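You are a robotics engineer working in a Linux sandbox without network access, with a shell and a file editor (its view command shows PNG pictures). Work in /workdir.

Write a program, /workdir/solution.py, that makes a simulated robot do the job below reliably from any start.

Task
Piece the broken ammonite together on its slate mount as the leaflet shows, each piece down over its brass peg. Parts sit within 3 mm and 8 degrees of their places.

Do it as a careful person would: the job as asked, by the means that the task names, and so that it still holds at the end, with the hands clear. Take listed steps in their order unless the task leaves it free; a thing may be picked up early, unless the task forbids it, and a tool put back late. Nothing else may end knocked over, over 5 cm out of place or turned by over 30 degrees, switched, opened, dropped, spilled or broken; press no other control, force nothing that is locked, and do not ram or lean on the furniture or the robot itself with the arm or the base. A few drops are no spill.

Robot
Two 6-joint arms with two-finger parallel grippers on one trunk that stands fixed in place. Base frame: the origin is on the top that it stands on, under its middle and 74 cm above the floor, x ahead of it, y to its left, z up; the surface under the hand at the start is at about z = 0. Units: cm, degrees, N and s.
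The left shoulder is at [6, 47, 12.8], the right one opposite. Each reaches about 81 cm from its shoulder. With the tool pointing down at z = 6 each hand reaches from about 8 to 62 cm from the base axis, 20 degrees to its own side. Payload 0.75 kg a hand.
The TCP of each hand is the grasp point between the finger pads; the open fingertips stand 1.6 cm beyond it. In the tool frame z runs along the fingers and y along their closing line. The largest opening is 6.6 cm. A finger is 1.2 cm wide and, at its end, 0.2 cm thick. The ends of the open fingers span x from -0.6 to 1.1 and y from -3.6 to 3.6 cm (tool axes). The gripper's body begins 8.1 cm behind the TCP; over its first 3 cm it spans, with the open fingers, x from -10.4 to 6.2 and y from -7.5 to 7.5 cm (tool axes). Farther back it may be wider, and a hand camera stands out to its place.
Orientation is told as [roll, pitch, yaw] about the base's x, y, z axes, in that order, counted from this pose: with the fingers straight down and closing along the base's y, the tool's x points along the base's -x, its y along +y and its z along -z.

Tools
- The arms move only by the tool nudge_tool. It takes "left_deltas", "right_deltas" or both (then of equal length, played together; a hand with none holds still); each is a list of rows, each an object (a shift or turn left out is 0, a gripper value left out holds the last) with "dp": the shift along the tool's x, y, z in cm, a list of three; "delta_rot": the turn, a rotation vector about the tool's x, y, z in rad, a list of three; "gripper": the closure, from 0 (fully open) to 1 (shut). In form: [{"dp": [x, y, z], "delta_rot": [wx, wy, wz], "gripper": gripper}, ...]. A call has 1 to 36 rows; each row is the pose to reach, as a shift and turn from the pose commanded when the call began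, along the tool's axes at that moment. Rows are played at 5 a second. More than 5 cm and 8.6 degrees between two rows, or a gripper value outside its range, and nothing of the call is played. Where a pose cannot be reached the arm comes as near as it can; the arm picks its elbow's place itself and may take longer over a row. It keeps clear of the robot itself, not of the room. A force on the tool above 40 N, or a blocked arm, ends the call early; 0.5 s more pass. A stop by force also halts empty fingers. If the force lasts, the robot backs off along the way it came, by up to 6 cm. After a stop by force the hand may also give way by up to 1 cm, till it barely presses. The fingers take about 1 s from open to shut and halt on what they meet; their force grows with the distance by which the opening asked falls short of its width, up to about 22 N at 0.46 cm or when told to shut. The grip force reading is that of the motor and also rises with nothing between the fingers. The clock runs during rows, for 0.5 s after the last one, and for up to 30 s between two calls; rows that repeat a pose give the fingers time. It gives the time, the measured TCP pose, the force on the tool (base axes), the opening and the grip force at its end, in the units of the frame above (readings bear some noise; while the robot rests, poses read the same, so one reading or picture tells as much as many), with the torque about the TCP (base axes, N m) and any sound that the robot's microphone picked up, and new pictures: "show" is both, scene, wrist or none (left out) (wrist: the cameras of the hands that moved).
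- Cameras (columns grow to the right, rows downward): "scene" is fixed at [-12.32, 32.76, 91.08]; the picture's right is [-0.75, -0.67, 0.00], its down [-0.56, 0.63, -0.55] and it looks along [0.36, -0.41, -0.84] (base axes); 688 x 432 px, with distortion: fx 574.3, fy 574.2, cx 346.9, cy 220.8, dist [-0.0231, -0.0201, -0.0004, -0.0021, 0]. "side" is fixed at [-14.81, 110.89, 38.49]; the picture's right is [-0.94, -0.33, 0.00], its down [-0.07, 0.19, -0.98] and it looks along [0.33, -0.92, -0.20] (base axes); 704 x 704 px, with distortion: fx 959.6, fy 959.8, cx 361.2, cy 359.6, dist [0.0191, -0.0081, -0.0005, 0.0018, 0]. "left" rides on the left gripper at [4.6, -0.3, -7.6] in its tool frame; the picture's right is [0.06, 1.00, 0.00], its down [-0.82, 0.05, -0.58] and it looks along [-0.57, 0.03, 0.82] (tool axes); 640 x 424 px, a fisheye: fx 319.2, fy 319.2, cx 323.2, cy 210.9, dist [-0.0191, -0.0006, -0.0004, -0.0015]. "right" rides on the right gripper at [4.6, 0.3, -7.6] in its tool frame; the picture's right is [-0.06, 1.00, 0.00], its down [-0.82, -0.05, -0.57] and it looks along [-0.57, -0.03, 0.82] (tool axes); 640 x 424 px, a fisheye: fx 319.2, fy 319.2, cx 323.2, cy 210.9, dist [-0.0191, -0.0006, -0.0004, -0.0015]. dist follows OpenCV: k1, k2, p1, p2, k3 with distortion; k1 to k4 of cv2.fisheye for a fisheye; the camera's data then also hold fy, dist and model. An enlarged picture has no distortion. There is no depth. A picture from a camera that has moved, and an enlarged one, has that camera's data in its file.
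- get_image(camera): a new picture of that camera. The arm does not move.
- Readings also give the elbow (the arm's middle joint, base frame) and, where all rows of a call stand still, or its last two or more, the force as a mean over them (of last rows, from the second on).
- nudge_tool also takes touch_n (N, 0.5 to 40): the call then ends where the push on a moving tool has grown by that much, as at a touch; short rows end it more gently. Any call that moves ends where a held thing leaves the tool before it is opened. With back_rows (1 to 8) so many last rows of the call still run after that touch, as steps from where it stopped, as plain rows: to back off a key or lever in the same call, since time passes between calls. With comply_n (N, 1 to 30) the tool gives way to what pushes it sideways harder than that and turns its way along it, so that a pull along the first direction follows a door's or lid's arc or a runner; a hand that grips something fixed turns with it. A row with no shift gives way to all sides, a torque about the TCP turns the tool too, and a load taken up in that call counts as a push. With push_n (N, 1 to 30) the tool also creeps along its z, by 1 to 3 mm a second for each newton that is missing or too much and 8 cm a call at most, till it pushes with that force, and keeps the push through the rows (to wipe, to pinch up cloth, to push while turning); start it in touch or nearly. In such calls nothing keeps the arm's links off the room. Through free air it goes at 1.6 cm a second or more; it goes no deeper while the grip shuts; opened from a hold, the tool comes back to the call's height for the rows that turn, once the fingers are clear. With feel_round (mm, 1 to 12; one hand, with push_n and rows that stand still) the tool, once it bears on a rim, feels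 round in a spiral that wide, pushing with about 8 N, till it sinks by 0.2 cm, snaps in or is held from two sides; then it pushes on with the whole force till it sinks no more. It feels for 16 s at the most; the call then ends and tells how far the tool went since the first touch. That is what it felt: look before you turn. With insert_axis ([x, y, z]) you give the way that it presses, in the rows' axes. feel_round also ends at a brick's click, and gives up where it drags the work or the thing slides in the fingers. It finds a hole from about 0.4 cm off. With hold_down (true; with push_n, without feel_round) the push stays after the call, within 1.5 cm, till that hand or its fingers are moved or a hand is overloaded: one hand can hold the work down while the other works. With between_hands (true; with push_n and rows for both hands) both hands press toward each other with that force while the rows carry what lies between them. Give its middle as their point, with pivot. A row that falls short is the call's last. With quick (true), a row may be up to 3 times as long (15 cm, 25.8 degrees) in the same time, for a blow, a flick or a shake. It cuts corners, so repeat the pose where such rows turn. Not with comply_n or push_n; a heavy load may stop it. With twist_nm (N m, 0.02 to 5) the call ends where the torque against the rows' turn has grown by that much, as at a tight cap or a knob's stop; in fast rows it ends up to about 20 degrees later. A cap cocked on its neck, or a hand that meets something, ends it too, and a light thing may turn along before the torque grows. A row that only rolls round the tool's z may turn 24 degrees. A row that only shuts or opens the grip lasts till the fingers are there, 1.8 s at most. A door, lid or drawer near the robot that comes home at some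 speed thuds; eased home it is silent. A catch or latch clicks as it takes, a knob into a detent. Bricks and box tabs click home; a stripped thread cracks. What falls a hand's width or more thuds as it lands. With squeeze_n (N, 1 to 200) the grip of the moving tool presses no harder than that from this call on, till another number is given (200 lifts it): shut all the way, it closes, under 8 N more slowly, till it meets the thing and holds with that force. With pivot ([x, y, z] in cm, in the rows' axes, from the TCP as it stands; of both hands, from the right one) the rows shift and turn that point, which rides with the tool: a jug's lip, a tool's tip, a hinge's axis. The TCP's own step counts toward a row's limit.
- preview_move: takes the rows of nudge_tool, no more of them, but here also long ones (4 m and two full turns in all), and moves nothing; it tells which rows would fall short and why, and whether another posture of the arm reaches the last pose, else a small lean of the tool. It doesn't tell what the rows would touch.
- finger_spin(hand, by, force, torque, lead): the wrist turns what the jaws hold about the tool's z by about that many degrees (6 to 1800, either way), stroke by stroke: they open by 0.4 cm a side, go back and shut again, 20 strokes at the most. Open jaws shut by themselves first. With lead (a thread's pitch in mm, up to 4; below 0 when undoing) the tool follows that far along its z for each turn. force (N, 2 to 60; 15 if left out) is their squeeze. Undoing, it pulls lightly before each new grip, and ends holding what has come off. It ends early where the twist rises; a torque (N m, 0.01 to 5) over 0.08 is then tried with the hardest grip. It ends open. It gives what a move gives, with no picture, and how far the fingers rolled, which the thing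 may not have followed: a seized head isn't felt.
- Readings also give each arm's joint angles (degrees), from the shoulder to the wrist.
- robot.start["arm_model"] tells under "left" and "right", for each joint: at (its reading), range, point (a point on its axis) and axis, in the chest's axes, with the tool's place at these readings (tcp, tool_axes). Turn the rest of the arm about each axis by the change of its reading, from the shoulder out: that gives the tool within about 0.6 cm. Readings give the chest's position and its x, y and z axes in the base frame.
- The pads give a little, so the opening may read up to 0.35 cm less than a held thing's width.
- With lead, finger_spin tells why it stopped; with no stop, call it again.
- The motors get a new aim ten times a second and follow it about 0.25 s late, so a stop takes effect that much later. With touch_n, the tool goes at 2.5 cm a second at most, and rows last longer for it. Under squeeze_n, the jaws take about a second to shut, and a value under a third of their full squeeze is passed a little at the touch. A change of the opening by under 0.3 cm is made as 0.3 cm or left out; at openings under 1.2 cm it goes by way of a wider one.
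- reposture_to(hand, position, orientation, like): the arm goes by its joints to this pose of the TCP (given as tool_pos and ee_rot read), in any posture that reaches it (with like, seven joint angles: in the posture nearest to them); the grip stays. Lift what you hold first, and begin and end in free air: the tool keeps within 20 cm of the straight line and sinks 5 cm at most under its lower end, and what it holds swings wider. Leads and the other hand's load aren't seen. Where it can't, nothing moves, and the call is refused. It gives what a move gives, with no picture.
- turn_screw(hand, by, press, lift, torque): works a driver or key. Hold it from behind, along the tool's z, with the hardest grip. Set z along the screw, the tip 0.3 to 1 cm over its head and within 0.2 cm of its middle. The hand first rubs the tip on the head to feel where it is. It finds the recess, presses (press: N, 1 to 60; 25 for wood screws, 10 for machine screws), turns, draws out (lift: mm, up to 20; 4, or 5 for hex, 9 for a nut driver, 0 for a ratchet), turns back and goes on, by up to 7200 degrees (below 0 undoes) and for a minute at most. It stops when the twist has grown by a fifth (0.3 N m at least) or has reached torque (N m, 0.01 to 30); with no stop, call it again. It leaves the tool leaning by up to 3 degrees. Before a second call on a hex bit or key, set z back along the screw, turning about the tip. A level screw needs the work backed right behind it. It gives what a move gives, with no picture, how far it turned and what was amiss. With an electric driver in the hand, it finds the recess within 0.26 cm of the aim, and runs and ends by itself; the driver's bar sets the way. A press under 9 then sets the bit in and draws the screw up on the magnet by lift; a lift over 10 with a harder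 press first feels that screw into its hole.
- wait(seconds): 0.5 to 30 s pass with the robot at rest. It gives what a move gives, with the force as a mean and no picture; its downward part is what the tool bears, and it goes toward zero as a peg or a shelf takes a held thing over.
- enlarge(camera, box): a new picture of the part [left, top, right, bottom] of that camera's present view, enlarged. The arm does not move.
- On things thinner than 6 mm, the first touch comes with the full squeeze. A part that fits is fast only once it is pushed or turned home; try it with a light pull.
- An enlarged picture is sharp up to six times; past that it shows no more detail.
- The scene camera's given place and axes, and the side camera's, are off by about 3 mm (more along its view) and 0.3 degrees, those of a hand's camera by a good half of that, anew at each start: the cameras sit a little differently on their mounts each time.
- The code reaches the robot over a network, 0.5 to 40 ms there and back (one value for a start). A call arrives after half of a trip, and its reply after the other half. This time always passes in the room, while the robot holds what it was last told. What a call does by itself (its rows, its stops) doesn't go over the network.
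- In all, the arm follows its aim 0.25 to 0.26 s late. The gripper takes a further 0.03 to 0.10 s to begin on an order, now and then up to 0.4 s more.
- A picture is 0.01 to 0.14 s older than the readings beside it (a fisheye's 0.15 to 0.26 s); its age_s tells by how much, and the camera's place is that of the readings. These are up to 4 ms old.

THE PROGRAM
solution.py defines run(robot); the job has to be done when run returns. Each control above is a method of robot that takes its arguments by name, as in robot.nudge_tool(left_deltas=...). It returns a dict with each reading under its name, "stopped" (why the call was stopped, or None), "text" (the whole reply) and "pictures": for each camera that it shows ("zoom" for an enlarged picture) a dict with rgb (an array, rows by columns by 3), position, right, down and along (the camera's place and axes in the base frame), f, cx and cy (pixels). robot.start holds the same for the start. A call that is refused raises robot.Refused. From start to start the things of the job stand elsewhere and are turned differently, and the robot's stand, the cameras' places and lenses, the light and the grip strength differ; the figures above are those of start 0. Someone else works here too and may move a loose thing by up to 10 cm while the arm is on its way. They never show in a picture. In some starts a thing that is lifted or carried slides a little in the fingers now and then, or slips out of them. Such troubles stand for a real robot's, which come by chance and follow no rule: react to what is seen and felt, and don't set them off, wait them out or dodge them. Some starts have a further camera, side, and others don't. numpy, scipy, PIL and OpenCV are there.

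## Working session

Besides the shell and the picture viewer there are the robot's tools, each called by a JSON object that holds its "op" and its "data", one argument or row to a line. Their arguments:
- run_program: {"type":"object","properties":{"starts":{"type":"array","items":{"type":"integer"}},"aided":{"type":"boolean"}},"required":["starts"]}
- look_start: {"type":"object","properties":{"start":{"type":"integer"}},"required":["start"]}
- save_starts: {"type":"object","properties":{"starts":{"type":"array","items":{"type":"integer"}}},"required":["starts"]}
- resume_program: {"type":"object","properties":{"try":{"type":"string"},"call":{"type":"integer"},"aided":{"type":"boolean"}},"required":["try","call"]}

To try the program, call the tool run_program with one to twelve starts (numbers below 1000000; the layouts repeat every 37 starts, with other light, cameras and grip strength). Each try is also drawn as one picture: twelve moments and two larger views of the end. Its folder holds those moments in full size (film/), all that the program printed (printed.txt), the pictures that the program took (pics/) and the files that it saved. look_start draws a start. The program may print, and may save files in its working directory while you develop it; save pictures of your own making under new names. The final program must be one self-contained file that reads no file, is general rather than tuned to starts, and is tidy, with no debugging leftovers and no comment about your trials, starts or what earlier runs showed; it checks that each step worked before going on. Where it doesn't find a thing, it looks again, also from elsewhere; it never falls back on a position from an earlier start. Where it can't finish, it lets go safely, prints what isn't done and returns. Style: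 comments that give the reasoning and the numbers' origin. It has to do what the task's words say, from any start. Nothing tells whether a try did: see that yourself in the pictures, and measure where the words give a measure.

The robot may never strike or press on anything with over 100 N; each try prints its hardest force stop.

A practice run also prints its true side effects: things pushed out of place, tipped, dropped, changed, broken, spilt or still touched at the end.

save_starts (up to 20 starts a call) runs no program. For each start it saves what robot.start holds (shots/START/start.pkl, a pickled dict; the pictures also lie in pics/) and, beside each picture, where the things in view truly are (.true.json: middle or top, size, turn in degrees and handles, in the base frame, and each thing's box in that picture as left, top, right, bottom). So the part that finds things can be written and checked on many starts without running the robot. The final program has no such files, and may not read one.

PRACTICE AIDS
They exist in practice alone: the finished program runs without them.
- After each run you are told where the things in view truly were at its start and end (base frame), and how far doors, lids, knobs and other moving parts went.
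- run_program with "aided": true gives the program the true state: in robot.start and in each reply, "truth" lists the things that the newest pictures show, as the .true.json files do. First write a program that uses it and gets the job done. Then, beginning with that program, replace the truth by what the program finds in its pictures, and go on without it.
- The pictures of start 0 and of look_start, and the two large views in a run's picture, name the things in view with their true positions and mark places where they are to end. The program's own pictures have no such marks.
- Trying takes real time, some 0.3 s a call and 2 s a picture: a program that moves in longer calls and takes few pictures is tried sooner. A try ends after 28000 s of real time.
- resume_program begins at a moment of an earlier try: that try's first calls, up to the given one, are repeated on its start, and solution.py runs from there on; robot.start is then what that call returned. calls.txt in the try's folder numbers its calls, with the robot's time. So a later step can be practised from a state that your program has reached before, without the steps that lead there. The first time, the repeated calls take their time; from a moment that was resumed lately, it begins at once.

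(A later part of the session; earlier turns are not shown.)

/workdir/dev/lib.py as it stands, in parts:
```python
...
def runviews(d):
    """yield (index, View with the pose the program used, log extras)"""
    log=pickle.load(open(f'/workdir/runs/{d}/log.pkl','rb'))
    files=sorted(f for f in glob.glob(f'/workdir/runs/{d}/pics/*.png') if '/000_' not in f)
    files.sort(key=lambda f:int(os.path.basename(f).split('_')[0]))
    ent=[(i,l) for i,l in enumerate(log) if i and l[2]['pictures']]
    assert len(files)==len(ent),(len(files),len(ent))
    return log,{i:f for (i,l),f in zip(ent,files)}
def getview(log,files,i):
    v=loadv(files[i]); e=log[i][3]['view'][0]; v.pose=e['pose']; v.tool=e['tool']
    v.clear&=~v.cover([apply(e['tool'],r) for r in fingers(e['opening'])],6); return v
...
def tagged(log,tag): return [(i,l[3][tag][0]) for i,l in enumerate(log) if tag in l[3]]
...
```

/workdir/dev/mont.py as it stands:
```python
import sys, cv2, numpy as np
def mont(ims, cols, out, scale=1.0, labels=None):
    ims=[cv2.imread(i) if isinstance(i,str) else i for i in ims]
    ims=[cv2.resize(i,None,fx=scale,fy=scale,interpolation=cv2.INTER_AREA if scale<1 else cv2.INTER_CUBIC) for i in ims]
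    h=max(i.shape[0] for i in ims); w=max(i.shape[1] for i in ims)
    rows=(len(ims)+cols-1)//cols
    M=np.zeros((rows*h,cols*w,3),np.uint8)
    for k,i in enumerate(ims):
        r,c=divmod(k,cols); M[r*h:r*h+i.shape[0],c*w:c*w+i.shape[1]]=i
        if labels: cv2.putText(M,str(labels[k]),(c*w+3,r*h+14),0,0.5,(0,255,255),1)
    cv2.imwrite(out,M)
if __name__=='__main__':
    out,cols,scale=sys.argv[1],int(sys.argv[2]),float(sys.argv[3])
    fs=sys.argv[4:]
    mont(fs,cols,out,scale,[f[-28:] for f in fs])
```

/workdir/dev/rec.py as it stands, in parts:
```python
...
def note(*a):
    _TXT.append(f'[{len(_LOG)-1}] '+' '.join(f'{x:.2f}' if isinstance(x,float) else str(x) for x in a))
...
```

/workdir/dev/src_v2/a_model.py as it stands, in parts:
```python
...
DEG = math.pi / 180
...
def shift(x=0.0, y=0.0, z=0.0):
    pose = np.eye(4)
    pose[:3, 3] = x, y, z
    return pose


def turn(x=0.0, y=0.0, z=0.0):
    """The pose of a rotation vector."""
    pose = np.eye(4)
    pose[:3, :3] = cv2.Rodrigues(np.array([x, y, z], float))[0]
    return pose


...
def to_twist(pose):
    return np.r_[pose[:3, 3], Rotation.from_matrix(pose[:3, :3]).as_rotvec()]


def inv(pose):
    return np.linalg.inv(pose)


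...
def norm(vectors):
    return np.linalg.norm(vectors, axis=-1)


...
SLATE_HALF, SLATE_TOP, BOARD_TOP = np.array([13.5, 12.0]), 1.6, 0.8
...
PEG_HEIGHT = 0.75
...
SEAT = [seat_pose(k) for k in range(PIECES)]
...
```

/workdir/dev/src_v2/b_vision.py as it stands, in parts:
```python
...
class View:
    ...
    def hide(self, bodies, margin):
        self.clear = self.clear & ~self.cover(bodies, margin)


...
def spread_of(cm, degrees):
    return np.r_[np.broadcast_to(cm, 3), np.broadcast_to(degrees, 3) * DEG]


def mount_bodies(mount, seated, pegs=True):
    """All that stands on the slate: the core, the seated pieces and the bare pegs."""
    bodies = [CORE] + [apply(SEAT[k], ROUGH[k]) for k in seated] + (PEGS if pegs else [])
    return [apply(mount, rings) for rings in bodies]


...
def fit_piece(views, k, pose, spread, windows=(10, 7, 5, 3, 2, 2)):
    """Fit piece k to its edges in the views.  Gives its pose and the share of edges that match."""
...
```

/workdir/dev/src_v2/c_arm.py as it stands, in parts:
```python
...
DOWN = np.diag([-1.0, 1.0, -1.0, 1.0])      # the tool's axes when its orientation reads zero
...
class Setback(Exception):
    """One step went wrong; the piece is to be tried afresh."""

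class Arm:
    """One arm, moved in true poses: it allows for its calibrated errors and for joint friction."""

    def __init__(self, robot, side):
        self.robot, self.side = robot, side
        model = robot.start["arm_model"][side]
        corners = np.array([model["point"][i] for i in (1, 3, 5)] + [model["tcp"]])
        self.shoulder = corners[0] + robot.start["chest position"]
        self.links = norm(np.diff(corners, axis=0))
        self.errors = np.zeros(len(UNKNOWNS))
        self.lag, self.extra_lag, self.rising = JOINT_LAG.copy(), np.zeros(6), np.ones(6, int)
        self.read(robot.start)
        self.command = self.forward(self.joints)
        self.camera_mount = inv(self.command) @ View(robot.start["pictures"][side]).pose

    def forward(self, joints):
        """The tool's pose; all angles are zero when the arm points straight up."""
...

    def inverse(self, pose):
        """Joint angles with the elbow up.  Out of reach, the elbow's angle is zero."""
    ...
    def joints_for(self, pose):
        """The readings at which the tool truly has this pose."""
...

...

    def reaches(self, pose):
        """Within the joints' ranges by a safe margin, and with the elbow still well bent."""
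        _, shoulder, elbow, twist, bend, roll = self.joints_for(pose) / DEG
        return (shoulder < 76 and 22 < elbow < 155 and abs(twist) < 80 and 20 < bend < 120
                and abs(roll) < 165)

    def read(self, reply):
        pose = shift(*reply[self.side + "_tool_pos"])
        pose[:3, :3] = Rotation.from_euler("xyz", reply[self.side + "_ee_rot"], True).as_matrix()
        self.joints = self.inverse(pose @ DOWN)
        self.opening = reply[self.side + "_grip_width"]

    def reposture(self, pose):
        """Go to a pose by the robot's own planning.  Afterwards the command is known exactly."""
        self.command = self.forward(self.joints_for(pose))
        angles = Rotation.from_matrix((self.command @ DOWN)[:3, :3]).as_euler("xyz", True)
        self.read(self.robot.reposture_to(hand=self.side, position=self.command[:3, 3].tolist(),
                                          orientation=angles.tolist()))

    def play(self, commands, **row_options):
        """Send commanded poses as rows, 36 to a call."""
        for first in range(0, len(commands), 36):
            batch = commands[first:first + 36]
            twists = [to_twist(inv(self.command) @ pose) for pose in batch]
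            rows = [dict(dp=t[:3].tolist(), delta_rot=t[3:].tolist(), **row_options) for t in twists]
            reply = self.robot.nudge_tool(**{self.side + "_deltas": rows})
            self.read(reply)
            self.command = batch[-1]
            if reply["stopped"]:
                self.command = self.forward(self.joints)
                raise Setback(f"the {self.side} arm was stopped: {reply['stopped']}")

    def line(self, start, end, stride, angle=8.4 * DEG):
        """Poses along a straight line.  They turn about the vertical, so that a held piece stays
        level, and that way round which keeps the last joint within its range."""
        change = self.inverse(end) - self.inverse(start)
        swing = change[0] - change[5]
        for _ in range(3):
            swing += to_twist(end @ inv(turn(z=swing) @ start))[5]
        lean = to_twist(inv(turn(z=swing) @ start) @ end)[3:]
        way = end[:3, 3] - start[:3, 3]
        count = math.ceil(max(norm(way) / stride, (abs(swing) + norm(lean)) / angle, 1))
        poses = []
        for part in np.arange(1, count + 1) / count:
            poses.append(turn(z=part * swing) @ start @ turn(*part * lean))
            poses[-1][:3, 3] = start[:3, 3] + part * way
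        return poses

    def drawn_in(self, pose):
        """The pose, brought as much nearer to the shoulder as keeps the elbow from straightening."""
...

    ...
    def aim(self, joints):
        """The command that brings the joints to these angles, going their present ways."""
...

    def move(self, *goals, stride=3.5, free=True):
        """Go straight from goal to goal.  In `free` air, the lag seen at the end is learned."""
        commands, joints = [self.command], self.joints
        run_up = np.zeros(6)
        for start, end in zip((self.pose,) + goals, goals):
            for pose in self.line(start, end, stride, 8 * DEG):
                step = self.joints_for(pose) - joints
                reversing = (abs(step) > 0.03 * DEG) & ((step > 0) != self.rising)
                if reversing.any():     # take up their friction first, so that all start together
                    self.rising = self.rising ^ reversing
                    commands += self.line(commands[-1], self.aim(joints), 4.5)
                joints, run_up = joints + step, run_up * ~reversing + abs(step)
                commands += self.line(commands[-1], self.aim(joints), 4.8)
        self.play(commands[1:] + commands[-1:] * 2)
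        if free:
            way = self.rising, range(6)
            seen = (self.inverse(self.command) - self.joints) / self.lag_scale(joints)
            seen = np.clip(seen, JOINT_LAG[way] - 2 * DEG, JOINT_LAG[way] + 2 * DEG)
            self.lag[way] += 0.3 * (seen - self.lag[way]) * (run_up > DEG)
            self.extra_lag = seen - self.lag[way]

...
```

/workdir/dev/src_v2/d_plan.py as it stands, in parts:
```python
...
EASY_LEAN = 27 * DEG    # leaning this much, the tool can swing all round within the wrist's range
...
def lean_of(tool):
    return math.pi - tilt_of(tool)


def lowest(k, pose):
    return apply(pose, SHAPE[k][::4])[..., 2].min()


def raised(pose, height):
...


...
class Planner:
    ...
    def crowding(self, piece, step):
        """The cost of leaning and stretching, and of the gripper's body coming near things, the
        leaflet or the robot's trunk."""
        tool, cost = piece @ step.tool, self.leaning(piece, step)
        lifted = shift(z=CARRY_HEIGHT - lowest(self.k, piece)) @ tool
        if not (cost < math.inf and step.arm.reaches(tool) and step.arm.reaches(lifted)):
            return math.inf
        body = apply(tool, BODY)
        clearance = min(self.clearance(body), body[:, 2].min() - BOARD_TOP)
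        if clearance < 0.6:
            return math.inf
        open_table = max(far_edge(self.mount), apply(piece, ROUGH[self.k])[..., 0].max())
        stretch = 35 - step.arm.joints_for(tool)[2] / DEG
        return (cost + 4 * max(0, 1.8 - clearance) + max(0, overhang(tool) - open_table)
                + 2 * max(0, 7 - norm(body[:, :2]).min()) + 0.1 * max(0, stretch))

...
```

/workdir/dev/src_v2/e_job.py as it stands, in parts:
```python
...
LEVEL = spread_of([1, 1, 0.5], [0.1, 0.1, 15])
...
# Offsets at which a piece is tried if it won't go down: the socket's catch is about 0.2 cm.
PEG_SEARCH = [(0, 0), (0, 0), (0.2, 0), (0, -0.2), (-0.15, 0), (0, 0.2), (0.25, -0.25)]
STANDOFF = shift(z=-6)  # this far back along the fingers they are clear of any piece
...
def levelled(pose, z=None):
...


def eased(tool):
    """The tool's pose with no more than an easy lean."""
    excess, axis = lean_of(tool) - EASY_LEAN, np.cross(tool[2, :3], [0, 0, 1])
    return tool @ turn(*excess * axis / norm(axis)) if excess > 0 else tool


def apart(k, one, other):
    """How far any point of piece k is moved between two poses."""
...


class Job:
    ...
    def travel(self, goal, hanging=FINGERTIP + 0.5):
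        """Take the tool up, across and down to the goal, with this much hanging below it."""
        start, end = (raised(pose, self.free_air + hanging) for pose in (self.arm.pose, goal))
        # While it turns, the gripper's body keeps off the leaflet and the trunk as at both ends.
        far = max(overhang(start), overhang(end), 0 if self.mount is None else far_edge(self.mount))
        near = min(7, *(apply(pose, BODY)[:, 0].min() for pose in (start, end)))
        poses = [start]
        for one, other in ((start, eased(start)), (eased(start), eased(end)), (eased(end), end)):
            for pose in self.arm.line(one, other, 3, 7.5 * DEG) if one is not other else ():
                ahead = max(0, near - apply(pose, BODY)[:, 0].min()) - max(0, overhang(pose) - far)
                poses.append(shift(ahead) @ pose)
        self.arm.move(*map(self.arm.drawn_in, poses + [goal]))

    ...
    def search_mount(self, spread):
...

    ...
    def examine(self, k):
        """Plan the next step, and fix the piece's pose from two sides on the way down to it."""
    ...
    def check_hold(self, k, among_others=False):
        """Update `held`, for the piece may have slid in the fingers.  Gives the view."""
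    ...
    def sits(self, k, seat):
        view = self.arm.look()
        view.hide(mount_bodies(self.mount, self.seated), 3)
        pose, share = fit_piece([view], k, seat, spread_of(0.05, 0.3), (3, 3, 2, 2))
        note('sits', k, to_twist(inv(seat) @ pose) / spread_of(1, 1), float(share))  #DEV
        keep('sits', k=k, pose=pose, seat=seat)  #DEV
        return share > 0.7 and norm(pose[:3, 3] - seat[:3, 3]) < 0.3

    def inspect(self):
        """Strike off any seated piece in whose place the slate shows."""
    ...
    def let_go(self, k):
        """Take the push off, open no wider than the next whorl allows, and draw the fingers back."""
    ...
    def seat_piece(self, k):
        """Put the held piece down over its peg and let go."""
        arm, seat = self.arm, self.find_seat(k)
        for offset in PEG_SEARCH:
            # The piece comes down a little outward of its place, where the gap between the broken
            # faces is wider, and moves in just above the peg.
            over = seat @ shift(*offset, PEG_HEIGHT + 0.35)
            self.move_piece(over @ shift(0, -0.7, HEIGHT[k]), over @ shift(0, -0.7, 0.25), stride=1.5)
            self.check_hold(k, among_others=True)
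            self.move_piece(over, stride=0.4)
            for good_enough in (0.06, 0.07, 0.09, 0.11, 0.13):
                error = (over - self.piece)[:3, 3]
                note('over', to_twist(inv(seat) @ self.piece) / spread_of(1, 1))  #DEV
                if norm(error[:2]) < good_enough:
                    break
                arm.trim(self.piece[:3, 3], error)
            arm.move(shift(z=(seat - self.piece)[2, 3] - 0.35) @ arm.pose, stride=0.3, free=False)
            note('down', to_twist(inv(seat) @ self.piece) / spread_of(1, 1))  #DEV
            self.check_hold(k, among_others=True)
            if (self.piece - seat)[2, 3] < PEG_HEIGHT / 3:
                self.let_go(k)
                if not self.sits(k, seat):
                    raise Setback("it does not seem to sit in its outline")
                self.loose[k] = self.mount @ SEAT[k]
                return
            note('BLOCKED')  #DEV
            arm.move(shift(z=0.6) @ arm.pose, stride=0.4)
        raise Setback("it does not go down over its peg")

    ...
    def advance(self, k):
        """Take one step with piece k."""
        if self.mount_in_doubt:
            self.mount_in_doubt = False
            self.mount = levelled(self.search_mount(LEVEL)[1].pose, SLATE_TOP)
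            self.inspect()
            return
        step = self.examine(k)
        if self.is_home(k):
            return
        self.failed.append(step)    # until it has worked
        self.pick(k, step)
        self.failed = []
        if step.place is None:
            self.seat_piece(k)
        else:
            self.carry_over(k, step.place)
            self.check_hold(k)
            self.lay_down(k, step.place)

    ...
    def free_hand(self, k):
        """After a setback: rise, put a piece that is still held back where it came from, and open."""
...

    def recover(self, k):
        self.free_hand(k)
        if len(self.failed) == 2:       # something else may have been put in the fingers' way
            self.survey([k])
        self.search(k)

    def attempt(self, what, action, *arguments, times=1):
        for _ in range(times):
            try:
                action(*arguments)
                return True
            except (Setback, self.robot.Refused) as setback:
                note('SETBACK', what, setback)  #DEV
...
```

```bash
cd /workdir; python - <<'E'
import re
p='src/c_arm.py'; s=open(p).read()
def rep(a,b):
    global s
    assert s.count(a)==1,(a,s.count(a))
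    s=s.replace(a,b)
rep('''    def reaches(self, pose):
        """Within the joints' ranges by a safe margin, and with the elbow still well bent."""
        _, shoulder, elbow, twist, bend, roll = self.joints_for(pose) / DEG
        return (shoulder < 76 and 22 < elbow < 155 and abs(twist) < 80 and 20 < bend < 120
                and abs(roll) < 165)
''','''    def reaches(self, *poses):
        """Whether the poses lie within the joints' ranges by a safe margin, with the elbow still
        well bent, and the last joint gets from one to the next without going the long way round."""
        rolls = []
        for pose in poses:
            _, shoulder, elbow, twist, bend, roll = self.joints_for(pose) / DEG
            if not (shoulder < 76 and 22 < elbow < 155 and abs(twist) < 80 and 20 < bend < 120
                    and abs(roll) < 165):
                return False
            rolls.append(roll)
        return max(rolls) - min(rolls) < 180
''')
rep('''        self.command = self.forward(self.joints)
        self.camera_mount''','''        self.command = self.forward(self.joints)
        self.interrupted = False    # if so, the command is known only roughly
        self.camera_mount''')
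rep('''        self.command = self.forward(self.joints_for(pose))
        angles = Rotation.from_matrix((self.command @ DOWN)[:3, :3]).as_euler("xyz", True)
        self.read(self.robot.reposture_to(hand=self.side, position=self.command[:3, 3].tolist(),
                                          orientation=angles.tolist()))
''','''        command = self.forward(self.joints_for(pose))
        angles = Rotation.from_matrix((command @ DOWN)[:3, :3]).as_euler("xyz", True)
        self.read(self.robot.reposture_to(hand=self.side, position=command[:3, 3].tolist(),
                                          orientation=angles.tolist(), like=self.posture))
        self.command, self.interrupted = command, False
''')
rep('''        self.opening = reply[self.side + "_grip_width"]
''','''        self.posture = list(reply[self.side + "_joint angles"])
        self.opening = reply[self.side + "_grip_width"]
''')
rep('''            if reply["stopped"]:
                self.command = self.forward(self.joints)
                raise Setback(f"the {self.side} arm was stopped: {reply['stopped']}")

    def line(self, start, end, stride, angle=8.4 * DEG):
        """Poses along a straight line.  They turn about the vertical, so that a held piece stays
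        level, and that way round which keeps the last joint within its range."""
        change = self.inverse(end) - self.inverse(start)
        swing = change[0] - change[5]
        for _ in range(3):
            swing += to_twist(end @ inv(turn(z=swing) @ start))[5]
        lean = to_twist(inv(turn(z=swing) @ start) @ end)[3:]
        way = end[:3, 3] - start[:3, 3]
        count = math.ceil(max(norm(way) / stride, (abs(swing) + norm(lean)) / angle, 1))
        poses = []
        for part in np.arange(1, count + 1) / count:
            poses.append(turn(z=part * swing) @ start @ turn(*part * lean))
            poses[-1][:3, 3] = start[:3, 3] + part * way
        return poses
''','''            if reply["stopped"] or "out of reach" in reply["text"]:
                self.command, self.interrupted = self.aim(self.joints), True
                raise Setback(f"the {self.side} arm stopped: {reply['stopped'] or 'out of reach'}")
''')
rep('''class Arm:
''','''def line(start, end, stride, angle=8.4 * DEG, swing=0.0):
    """Poses along a straight line.  They turn about the vertical, so that a held piece stays
    level; of the ways round, they take the one that comes nearest to `swing`."""
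    for _ in range(3):
        swing += to_twist(end @ inv(turn(z=swing) @ start))[5]
    lean = to_twist(inv(turn(z=swing) @ start) @ end)[3:]
    way = end[:3, 3] - start[:3, 3]
    count = math.ceil(max(norm(way) / stride, (abs(swing) + norm(lean)) / angle, 1))
    poses = []
    for part in np.arange(1, count + 1) / count:
        poses.append(turn(z=part * swing) @ start @ turn(*part * lean))
        poses[-1][:3, 3] = start[:3, 3] + part * way
    return poses


class Arm:
''')
s=s.replace('self.line(','line(')
rep('''        if free:
            way =''','''        if free:
            if norm((self.pose - goals[-1])[:3, 3]) > 1.2: note('ARRIVAL', (self.pose - goals[-1])[:3, 3])  #DEV
            if norm((self.pose - goals[-1])[:3, 3]) > 3:    # friction accounts for half that at most
                self.interrupted = True
                raise Setback(f"the {self.side} arm is held up by something")
            way =''')
open(p,'w').write(s)

p='src/d_plan.py'; s=open(p).read()
rep('''def lowest(k, pose):''','''def eased(tool):
    """The tool's pose with no more than an easy lean."""
    excess, axis = lean_of(tool) - EASY_LEAN, np.cross(tool[2, :3], [0, 0, 1])
    return tool @ turn(*excess * axis / norm(axis)) if excess > 0 else tool


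def lowest(k, pose):''')
rep('''        if not (cost < math.inf and step.arm.reaches(tool) and step.arm.reaches(lifted)):
''','''        if not (cost < math.inf and step.arm.reaches(tool, lifted, eased(lifted))):
''')
open(p,'w').write(s)

p='src/e_job.py'; s=open(p).read()
rep('''def eased(tool):
    """The tool's pose with no more than an easy lean."""
    excess, axis = lean_of(tool) - EASY_LEAN, np.cross(tool[2, :3], [0, 0, 1])
    return tool @ turn(*excess * axis / norm(axis)) if excess > 0 else tool


''','')
rep('''        poses = [start]
        for one, other in ((start, eased(start)), (eased(start), eased(end)), (eased(end), end)):
            for pose in self.arm.line(one, other, 3, 7.5 * DEG) if one is not other else ():
''','''        # It turns at an easy lean, and that way round which keeps the last joint within its range.
        heading, *_, roll = self.arm.joints_for(end) - self.arm.joints_for(start)
        poses = [start]
        for target, swing in ((eased(start), 0), (eased(end), heading - roll), (end, 0)):
            for pose in line(poses[-1], target, 3, 7.5 * DEG, swing):
''')
rep('''PEG_SEARCH = [(0, 0), (0, 0), (0.2, 0), (0, -0.2), (-0.15, 0), (0, 0.2), (0.25, -0.25)]''',
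'''PEG_SEARCH = [(0, 0), (0, 0), (-0.1, 0), (0, -0.1), (0.1, 0), (0, 0.1), (-0.15, -0.1), (0.15, 0.1)]''')
rep('''        for offset in PEG_SEARCH:
''','''        drift = np.zeros(2)     # friction takes the hand aside on its way down, much alike each time
        for offset in PEG_SEARCH:
''')
rep('''shift(*offset, PEG_HEIGHT + 0.35)''','''shift(*(offset - drift), PEG_HEIGHT + 0.35)''')
rep('''            arm.move(shift(z=(seat - self.piece)[2, 3] - 0.35) @ arm.pose, stride=0.3, free=False)
            note('down', to_twist(inv(seat) @ self.piece) / spread_of(1, 1))  #DEV
            self.check_hold(k, among_others=True)
            if (self.piece - seat)[2, 3] < PEG_HEIGHT / 3:
                self.let_go(k)
''','''            above = self.piece
            arm.move(shift(z=(seat - above)[2, 3] - 0.35) @ arm.pose, stride=0.3, free=False)
            drift = np.clip((inv(seat) @ (self.piece - above))[:2, 3], -0.25, 0.25)
            note('down', to_twist(inv(seat) @ self.piece) / spread_of(1, 1))  #DEV
            self.check_hold(k, among_others=True)
            height = (self.piece - seat)[2, 3]
            if height < PEG_HEIGHT - 0.3:       # the peg is in the socket
                if height > 0.2:
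                    arm.move(shift(z=-height - 0.35) @ arm.pose, stride=0.3, free=False)
                    note('pushed on', to_twist(inv(seat) @ self.piece) / spread_of(1, 1))  #DEV
                self.let_go(k)
''')
rep('''        if self.mount_in_doubt:
            self.mount_in_doubt = False
            self.mount = levelled(self.search_mount(LEVEL)[1].pose, SLATE_TOP)
            self.inspect()
            return
        step = self.examine(k)''','''        step = self.examine(k)''')
rep('''    def recover(self, k):
        self.free_hand(k)
''','''    def recover(self, k):
        """After a setback, empty the hand and find out how things stand."""
        self.free_hand(k)
        if self.arm.interrupted:        # it may have run into the mount
            self.mount_in_doubt = True
            self.arm.move(self.arm.drawn_in(raised(self.arm.pose, 20)), free=False)
            self.arm.reposture(self.arm.pose)
        if self.mount_in_doubt:
            self.mount_in_doubt = False
            self.mount = levelled(self.search_mount(LEVEL)[1].pose, SLATE_TOP)
            self.inspect()
''')
open(p,'w').write(s)
E
cat dev/t12.py; cat dev/show.py; cat dev/exp3.py; cat dev/sum.py
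```

```text
from lib import *
rng=np.random.default_rng(1); tumble=len(sys.argv)>3
for i in range(int(sys.argv[1]),int(sys.argv[2])):
    arms=fakearms(i); M,loose,T=tworld(i); M[2,3]=SLATE_TOP; o=[]; t=time.time(); seated=set()
    for k in range(9):
        if k not in loose: o.append('?'); seated.add(k); continue
        s=''
        if tumble:
            r=rng.integers(1,4); s='%d:'%r; z=lowest(k,loose[k]); P=loose[k]@turn(x=r*90*DEG)@FLAT@inv(MIDDLE[k]); loose[k]=shift(z=z-lowest(k,P))@P
        for n in range(5):
            pl=Planner(M,seated,loose,k)
            try: st=pl.plan(arms,[])
            except Setback as e: s+='XXX'; break
            s+=st.arm.side[0]+'%d/%d(%d)'%(round(lean_of(loose[k]@st.tool)/DEG),round(lean_of((M if st.place is None else st.place)@st.tool)/DEG),pl.cost)
            if st.place is None: break
            loose[k]=levelled(st.place,SLATE_TOP) if tilt_of(st.place)<.8 else st.place; s+='>'
        o.append(s); seated.add(k); del loose[k]
    print(i,*o,round(time.time()-t),flush=True)
from lib import *
d=sys.argv[1]; log,files=runviews(d); ims=[];lab=[]; sc=float(sys.argv[2])
for i in map(int,sys.argv[3:]):
    i=min(files,key=lambda j:abs(j-i)); v=getview(log,files,i); im=cv2.resize(bgr(v),None,fx=sc,fy=sc,interpolation=cv2.INTER_CUBIC if sc>1 else cv2.INTER_AREA)
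    for key in ('held','sits'):
        for e in log[i][3].get(key,[]):
            for a in contour_samples(v,e['k'],e['pose'])[0]: cv2.circle(im,tuple(map(int,((a+.5)*sc-.5).round())),1 if sc>1 else 0,(255,0,255),-1)
    if sc>1: im=im[:int(330*sc),int(160*sc):int(480*sc)]
    ims.append(im); lab.append(i)
mont(ims,min(int(1800/ims[0].shape[1]),len(ims)),'v/a.png',1,lab)

_carry=Job.carry_over; _dropped=set(); _rng=[]
def _carry2(self,k,pose):
    if not _rng: _rng.append(np.random.default_rng(int(self.robot.start['pictures']['left']['rgb'].sum())%100000))
    rng=_rng[0]
    if k not in _dropped:
        _dropped.add(k)
        f=rng.uniform(.3,1.05); p=self.piece.copy(); p[:2,3]+=f*(pose-p)[:2,3]
        _carry(self,k,shift(z=-3)@p); self.arm.grip(self.arm.opening+1.5); self.arm.grip(0)
        note('INJECTED DROP',k,p[:3,3]); raise Setback('injected drop')
    _carry(self,k,pose)
Job.carry_over=_carry2
from lib import *
for d in sys.argv[1:]:
  for p in sorted(glob.glob(f'/workdir/runs/{d}*')):
    print('=====',os.path.basename(p)); log=pickle.load(open(p+'/log.pkl','rb'))
    for l in open(p+'/notes.txt'):
        if any(w in l for w in ('SETBACK','ROLLED','BLOCKED','STOPPED','Error','SOUND')): print(l.strip()[:150])
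    T=truth_at(log,len(log))
    if 'mount' in T:
        M=T.pop('mount'); print('final',*['%d:%.2f/%d'%(k,norm(centre(k,M@SEAT[k])-T[k][1]['centre']),T[k][1]['tilt']) for k in sorted(T)])
```

```bash
cd /workdir/dev; cat > t24.py <<'E'
from lib import *
runs=sorted(os.path.basename(p) for a in sys.argv[1:] for p in glob.glob(f'../runs/{a}*'))
R=[];N=[]
V=[(spread_of(0.05,0.3),(3,3,2,2)),(spread_of(0.15,0.5),(3,3,2,2)),(spread_of(0.15,0.5),(5,3,2,2)),(spread_of(0.15,1.5),(5,3,2,2)),(spread_of(0.15,1.5),(7,5,3,2,2)),(spread_of(0.15,3),(7,5,3,2,2))]
for d in runs:
    log,files=runviews(d)
    for i,e in tagged(log,'sits'):
        k=e['k']; seat=e['seat']; M=seat@inv(SEAT[k]); v=getview(log,files,i); v.hide(mount_bodies(M,range(k)),3); r=[]
        for sp,w in V:
            pose,share=fit_piece([v],k,seat,sp,w); r+=[share,apart(k,pose,seat)]
        R.append(r); N.append((d,i,k))
R=np.array(R); print(R.mean(0)); print(R.min(0)); print(R.max(0))
for n,r in zip(N,R):
    if r[::2].min()<0.75: print(n,r)
E
python t24.py 012 011
```

```text
[0.93 0.14 0.95 0.22 0.95 0.22 0.96 0.25 0.96 0.25 0.96 0.27]
[0.45 0.04 0.71 0.06 0.81 0.06 0.82 0.08 0.84 0.07 0.82 0.1 ]
[1.   0.25 1.   0.38 1.   0.48 1.   0.58 1.   0.59 1.   0.61]
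('011_start116', 97, 0) [0.57 0.08 0.92 0.3  0.93 0.29 1.   0.29 1.   0.28 1.   0.3 ]
('012_start121', 165, 1) [0.45 0.08 0.89 0.27 0.89 0.27 1.   0.27 0.96 0.27 1.   0.27]
('012_start122', 288, 7) [0.78 0.12 0.74 0.16 0.82 0.48 0.82 0.58 0.84 0.59 0.82 0.61]
('012_start123', 140, 1) [0.73 0.05 0.71 0.07 0.81 0.06 0.93 0.15 0.97 0.16 0.93 0.17]
('012_start129', 75, 0) [0.64 0.06 0.86 0.22 0.94 0.21 0.96 0.19 0.99 0.21 0.96 0.24]
```

```bash
cd /workdir/dev; cat > t24.py <<'E'
from lib import *
runs=sorted(os.path.basename(p) for a in sys.argv[1:] for p in glob.glob(f'../runs/{a}*'))
R=[];N=[]
for d in runs:
    log,files=runviews(d)
    for i,e in tagged(log,'sits'):
        k=e['k']; seat=e['seat']; M=seat@inv(SEAT[k]); v=getview(log,files,i); v.hide(mount_bodies(M,range(k)),3); r=[]
        for off in (np.eye(4),shift(z=-.75),inv(shift(z=.6)@turn(y=.25)),inv(shift(z=.6)@turn(x=.4))):
            pose,share=fit_piece([v],k,seat@off,spread_of(0.15,1.5),(5,3,2,2)); r+=[share,norm((pose-seat@off)[:3,3])]
        R.append(r); N.append((d,i,k))
R=np.array(R); print(R.mean(0)); print(R.min(0)); print(R.max(0))
print([int(((R[:,2*j]>.7)&(R[:,2*j+1]<.45)).sum()) for j in range(4)],len(R))
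for n,r in zip(N,R):
    if r[1]>0.3: print(n,r)
E
python t24.py 012 011
```

```text
[0.96 0.2  0.91 0.81 0.53 0.29 0.54 0.27]
[0.82 0.05 0.4  0.16 0.32 0.04 0.05 0.01]
[1.   0.36 1.   1.05 0.99 0.65 0.89 0.44]
[119, 0, 5, 22] 119
('011_start116', 1102, 7) [0.95 0.31 0.95 1.01 0.41 0.27 0.51 0.32]
('012_start119', 285, 4) [0.99 0.33 0.94 1.01 0.65 0.65 0.47 0.26]
('012_start122', 288, 7) [0.82 0.32 0.82 0.98 0.52 0.36 0.64 0.44]
('012_start123', 234, 4) [0.9  0.32 0.87 1.   0.64 0.53 0.58 0.32]
('012_start123', 316, 7) [0.99 0.32 0.99 1.02 0.42 0.25 0.21 0.08]
('012_start125', 170, 3) [0.95 0.36 0.72 1.   0.37 0.37 0.67 0.26]
('012_start125', 195, 4) [0.98 0.33 0.98 1.03 0.45 0.2  0.44 0.32]
('012_start127', 116, 1) [0.93 0.32 0.93 0.93 0.37 0.28 0.74 0.19]
('012_start127', 140, 2) [0.94 0.34 0.4  0.5  0.43 0.04 0.63 0.25]
('012_start127', 237, 5) [0.92 0.31 0.94 1.   0.7  0.54 0.25 0.28]
('012_start128', 197, 4) [0.95 0.36 0.94 1.05 0.72 0.6  0.65 0.31]
('012_start129', 169, 3) [0.99 0.33 0.96 1.01 0.81 0.6  0.76 0.29]
```

```bash
cd /workdir; python - <<'E'
p='src/e_job.py'; s=open(p).read()
def rep(a,b):
    global s
    assert s.count(a)==1,(a,s.count(a))
    s=s.replace(a,b)
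rep("fit_piece([view], k, seat, spread_of(0.05, 0.3), (3, 3, 2, 2))","fit_piece([view], k, seat, spread_of(0.15, 1.5), (5, 3, 2, 2))")
rep("share > 0.7 and norm(pose[:3, 3] - seat[:3, 3]) < 0.3","share > 0.78 and norm(pose[:3, 3] - seat[:3, 3]) < 0.45")
open(p,'w').write(s)
E
grep -n "sight\|INJECT\|SETBACK" runs/011_start116/notes.txt | sed -n 1,200p | awk -F'[][]' '$2>540' | cut -c1-170; echo; grep -n "sight\|INJECT\|SETBACK" runs/011_start118/notes.txt | awk -F'[][]' '$2>440' | cut -c1-170
```

```text
214:[558] sight 6 1.00 [ 30.64 -10.01   1.75] tilt 1.56 roll 1.39 moved 0.20
219:[566] SETBACK piece 7 the right arm was stopped: stopped in row 10 (right hand): the held thing left the tool; the commanded pose is now the measured one
220:[574] sight 6 0.40 [32.55  0.04  2.79] tilt 23.34 roll -7.11 moved 4.67
246:[629] sight 6 0.24 [30.98  0.4   0.46] tilt 52.03 roll -12.15 moved 5.28
247:[635] sight 6 0.38 [31.64  1.14  1.15] tilt 43.76 roll -22.78 moved 4.65
273:[689] sight 6 0.15 [32.11  1.38 -0.53] tilt 8.60 roll 8.39 moved 4.25
274:[695] sight 6 0.38 [32.11  1.24  1.26] tilt 29.24 roll -11.88 moved 4.18
300:[749] sight 6 0.34 [31.96  0.62  2.83] tilt 39.38 roll -24.42 moved 6.41
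301:[755] sight 6 0.33 [31.67  0.51  1.79] tilt 44.17 roll -0.32 moved 4.67
327:[809] sight 6 0.24 [32.39  1.7   0.48] tilt 23.79 roll 2.65 moved 3.36
328:[815] sight 6 0.29 [33.17  1.39  1.22] tilt 12.61 roll 4.98 moved 2.75
353:[865] SETBACK piece 7 its pose is not the same from one look to the next
354:[873] sight 6 0.30 [31.72  1.75 -0.26] tilt 42.15 roll -15.69 moved 5.23
380:[927] sight 6 0.22 [31.97  2.08 -0.61] tilt 6.50 roll -5.42 moved 3.32
381:[933] sight 6 0.41 [32.87  0.61  0.14] tilt 34.84 roll -2.51 moved 5.02
407:[987] sight 6 0.42 [32.16 -0.29  2.15] tilt 17.26 roll -16.05 moved 4.65
408:[993] sight 6 0.45 [31.43 -0.16  4.07] tilt 83.51 roll -53.80 moved 7.95
409:[993] SETBACK piece 7 it is nowhere to be seen
410:[1001] sight 6 0.43 [31.39 -1.78  0.47] tilt 60.19 roll 0.48 moved 6.59
411:[1001] SETBACK piece 7 it is nowhere to be seen
412:[1009] sight 6 0.68 [31.62 -1.05  3.31] tilt 18.09 roll -7.22 moved 5.40
413:[1009] SETBACK piece 7 it is nowhere to be seen
414:[1017] sight 6 0.63 [31.62 -1.06  3.37] tilt 17.42 roll -5.08 moved 0.17
416:[1021] sight 6 0.72 [31.87 -0.94  3.65] tilt 12.19 roll -2.16 moved 0.71
417:[1027] sight 6 0.64 [31.67 -1.04  3.37] tilt 15.80 roll -4.16 moved 0.14
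419:[1032] sight 6 0.66 [31.8  -0.82  3.61] tilt 13.23 roll -5.58 moved 0.54
434:[1059] sight 7 0.95 [46.3  33.34  0.84] tilt 0.67 roll 0.02 moved 0.34
438:[1069] INJECTED DROP 7 [26.29  9.77  1.85]
439:[1069] SETBACK piece 8 injected drop
440:[1077] sight 7 0.84 [25.01 10.64  1.71] tilt 1.62 roll -1.57 moved 1.90
442:[1082] sight 7 0.95 [24.92 10.59  1.77] tilt 0.79 roll -0.17 moved 0.17
455:[1107] sight 8 0.94 [ 43.04 -32.38   0.88] tilt 2.96 roll -2.73 moved 0.27
459:[1117] INJECTED DROP 8 [ 32.65 -20.82   1.91]
460:[1117] SETBACK piece 9 injected drop
461:[1125] sight 8 0.85 [ 40.98 -36.13   0.91] tilt 2.82 roll -2.79 moved 17.94
463:[1130] sight 8 0.95 [ 41.28 -36.16   1.  ] tilt 0.93 roll -0.71 moved 0.32

163:[447] sight 3 0.95 [24.8  10.94  1.91] tilt 97.89 roll -97.94 moved 5.68
165:[452] sight 3 0.85 [24.77 10.93  1.66] tilt 92.81 roll -92.81 moved 0.40
171:[472] sight 3 0.93 [ 29.86 -15.48   1.64] tilt 2.32 roll 1.99 moved 0.60
185:[497] sight 4 0.98 [ 43.66 -24.24   0.82] tilt 0.91 roll 0.82 moved 0.15
189:[507] INJECTED DROP 4 [35.02 -2.21  2.28]
190:[507] SETBACK piece 5 injected drop
191:[515] sight 4 0.68 [34.89 -3.3   3.17] tilt 4.95 roll -0.32 moved 2.07
217:[569] sight 4 0.68 [34.93 -3.36  3.33] tilt 3.79 roll 2.17 moved 0.32
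221:[576] SETBACK piece 5 what the fingers hold does not look like it
223:[591] sight 4 0.67 [34.89 -4.07  3.09] tilt 7.11 roll 6.53 moved 0.94
249:[645] sight 4 0.69 [34.86 -3.98  3.17] tilt 6.35 roll 4.68 moved 0.19
262:[669] sight 5 0.97 [ 25.25 -25.74   0.8 ] tilt 0.90 roll 0.76 moved 0.24
266:[679] INJECTED DROP 5 [33.42 -3.58  2.36]
267:[679] SETBACK piece 6 injected drop
268:[687] sight 5 0.66 [33.26 -3.89  3.53] tilt 5.15 roll -1.74 moved 2.26
287:[726] sight 5 0.07 [41.3  23.26  2.76] tilt 129.96 roll 176.06 moved 2.50
288:[732] sight 5 0.39 [43.86 25.15  2.35] tilt 139.67 roll 174.47 moved 4.14
314:[786] sight 5 0.05 [41.26 23.84  3.85] tilt 143.56 roll 158.41 moved 0.80
315:[792] sight 5 0.08 [40.8  23.36  4.75] tilt 153.58 roll 166.19 moved 1.39
341:[846] sight 5 0.11 [43.08 23.14  2.93] tilt 146.55 roll 159.42 moved 3.18
342:[852] sight 5 0.43 [43.51 24.63  2.14] tilt 154.95 roll -171.89 moved 4.55
368:[906] sight 5 0.08 [41.6  24.18  2.83] tilt 142.95 roll 152.71 moved 2.25
369:[912] sight 5 0.28 [43.27 24.9   1.37] tilt 151.97 roll 159.12 moved 4.63
370:[912] SETBACK piece 6 it is nowhere to be seen
371:[920] sight 5 0.39 [43.62 24.63  2.4 ] tilt 148.31 roll 178.48 moved 3.83
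372:[920] SETBACK piece 6 it is nowhere to be seen
373:[928] sight 5 0.23 [43.84 24.22  2.28] tilt 137.45 roll 156.07 moved 3.97
374:[928] SETBACK piece 6 it is nowhere to be seen
375:[936] sight 5 0.39 [44.01 24.72  2.79] tilt 137.11 roll -174.84 moved 4.06
376:[936] SETBACK piece 6 it is nowhere to be seen
377:[944] sight 5 0.27 [43.26 24.51  1.38] tilt 164.32 roll 171.76 moved 5.19
378:[944] SETBACK piece 6 it is nowhere to be seen
```

```bash
cd /workdir/dev; python show.py 011_start116 0.9 570 572 574 1005 1007 1009; cp v/a.png v/b.png; python show.py 011_start118 0.9 511 513 515 683 685 687
```

```text
(no output)
```

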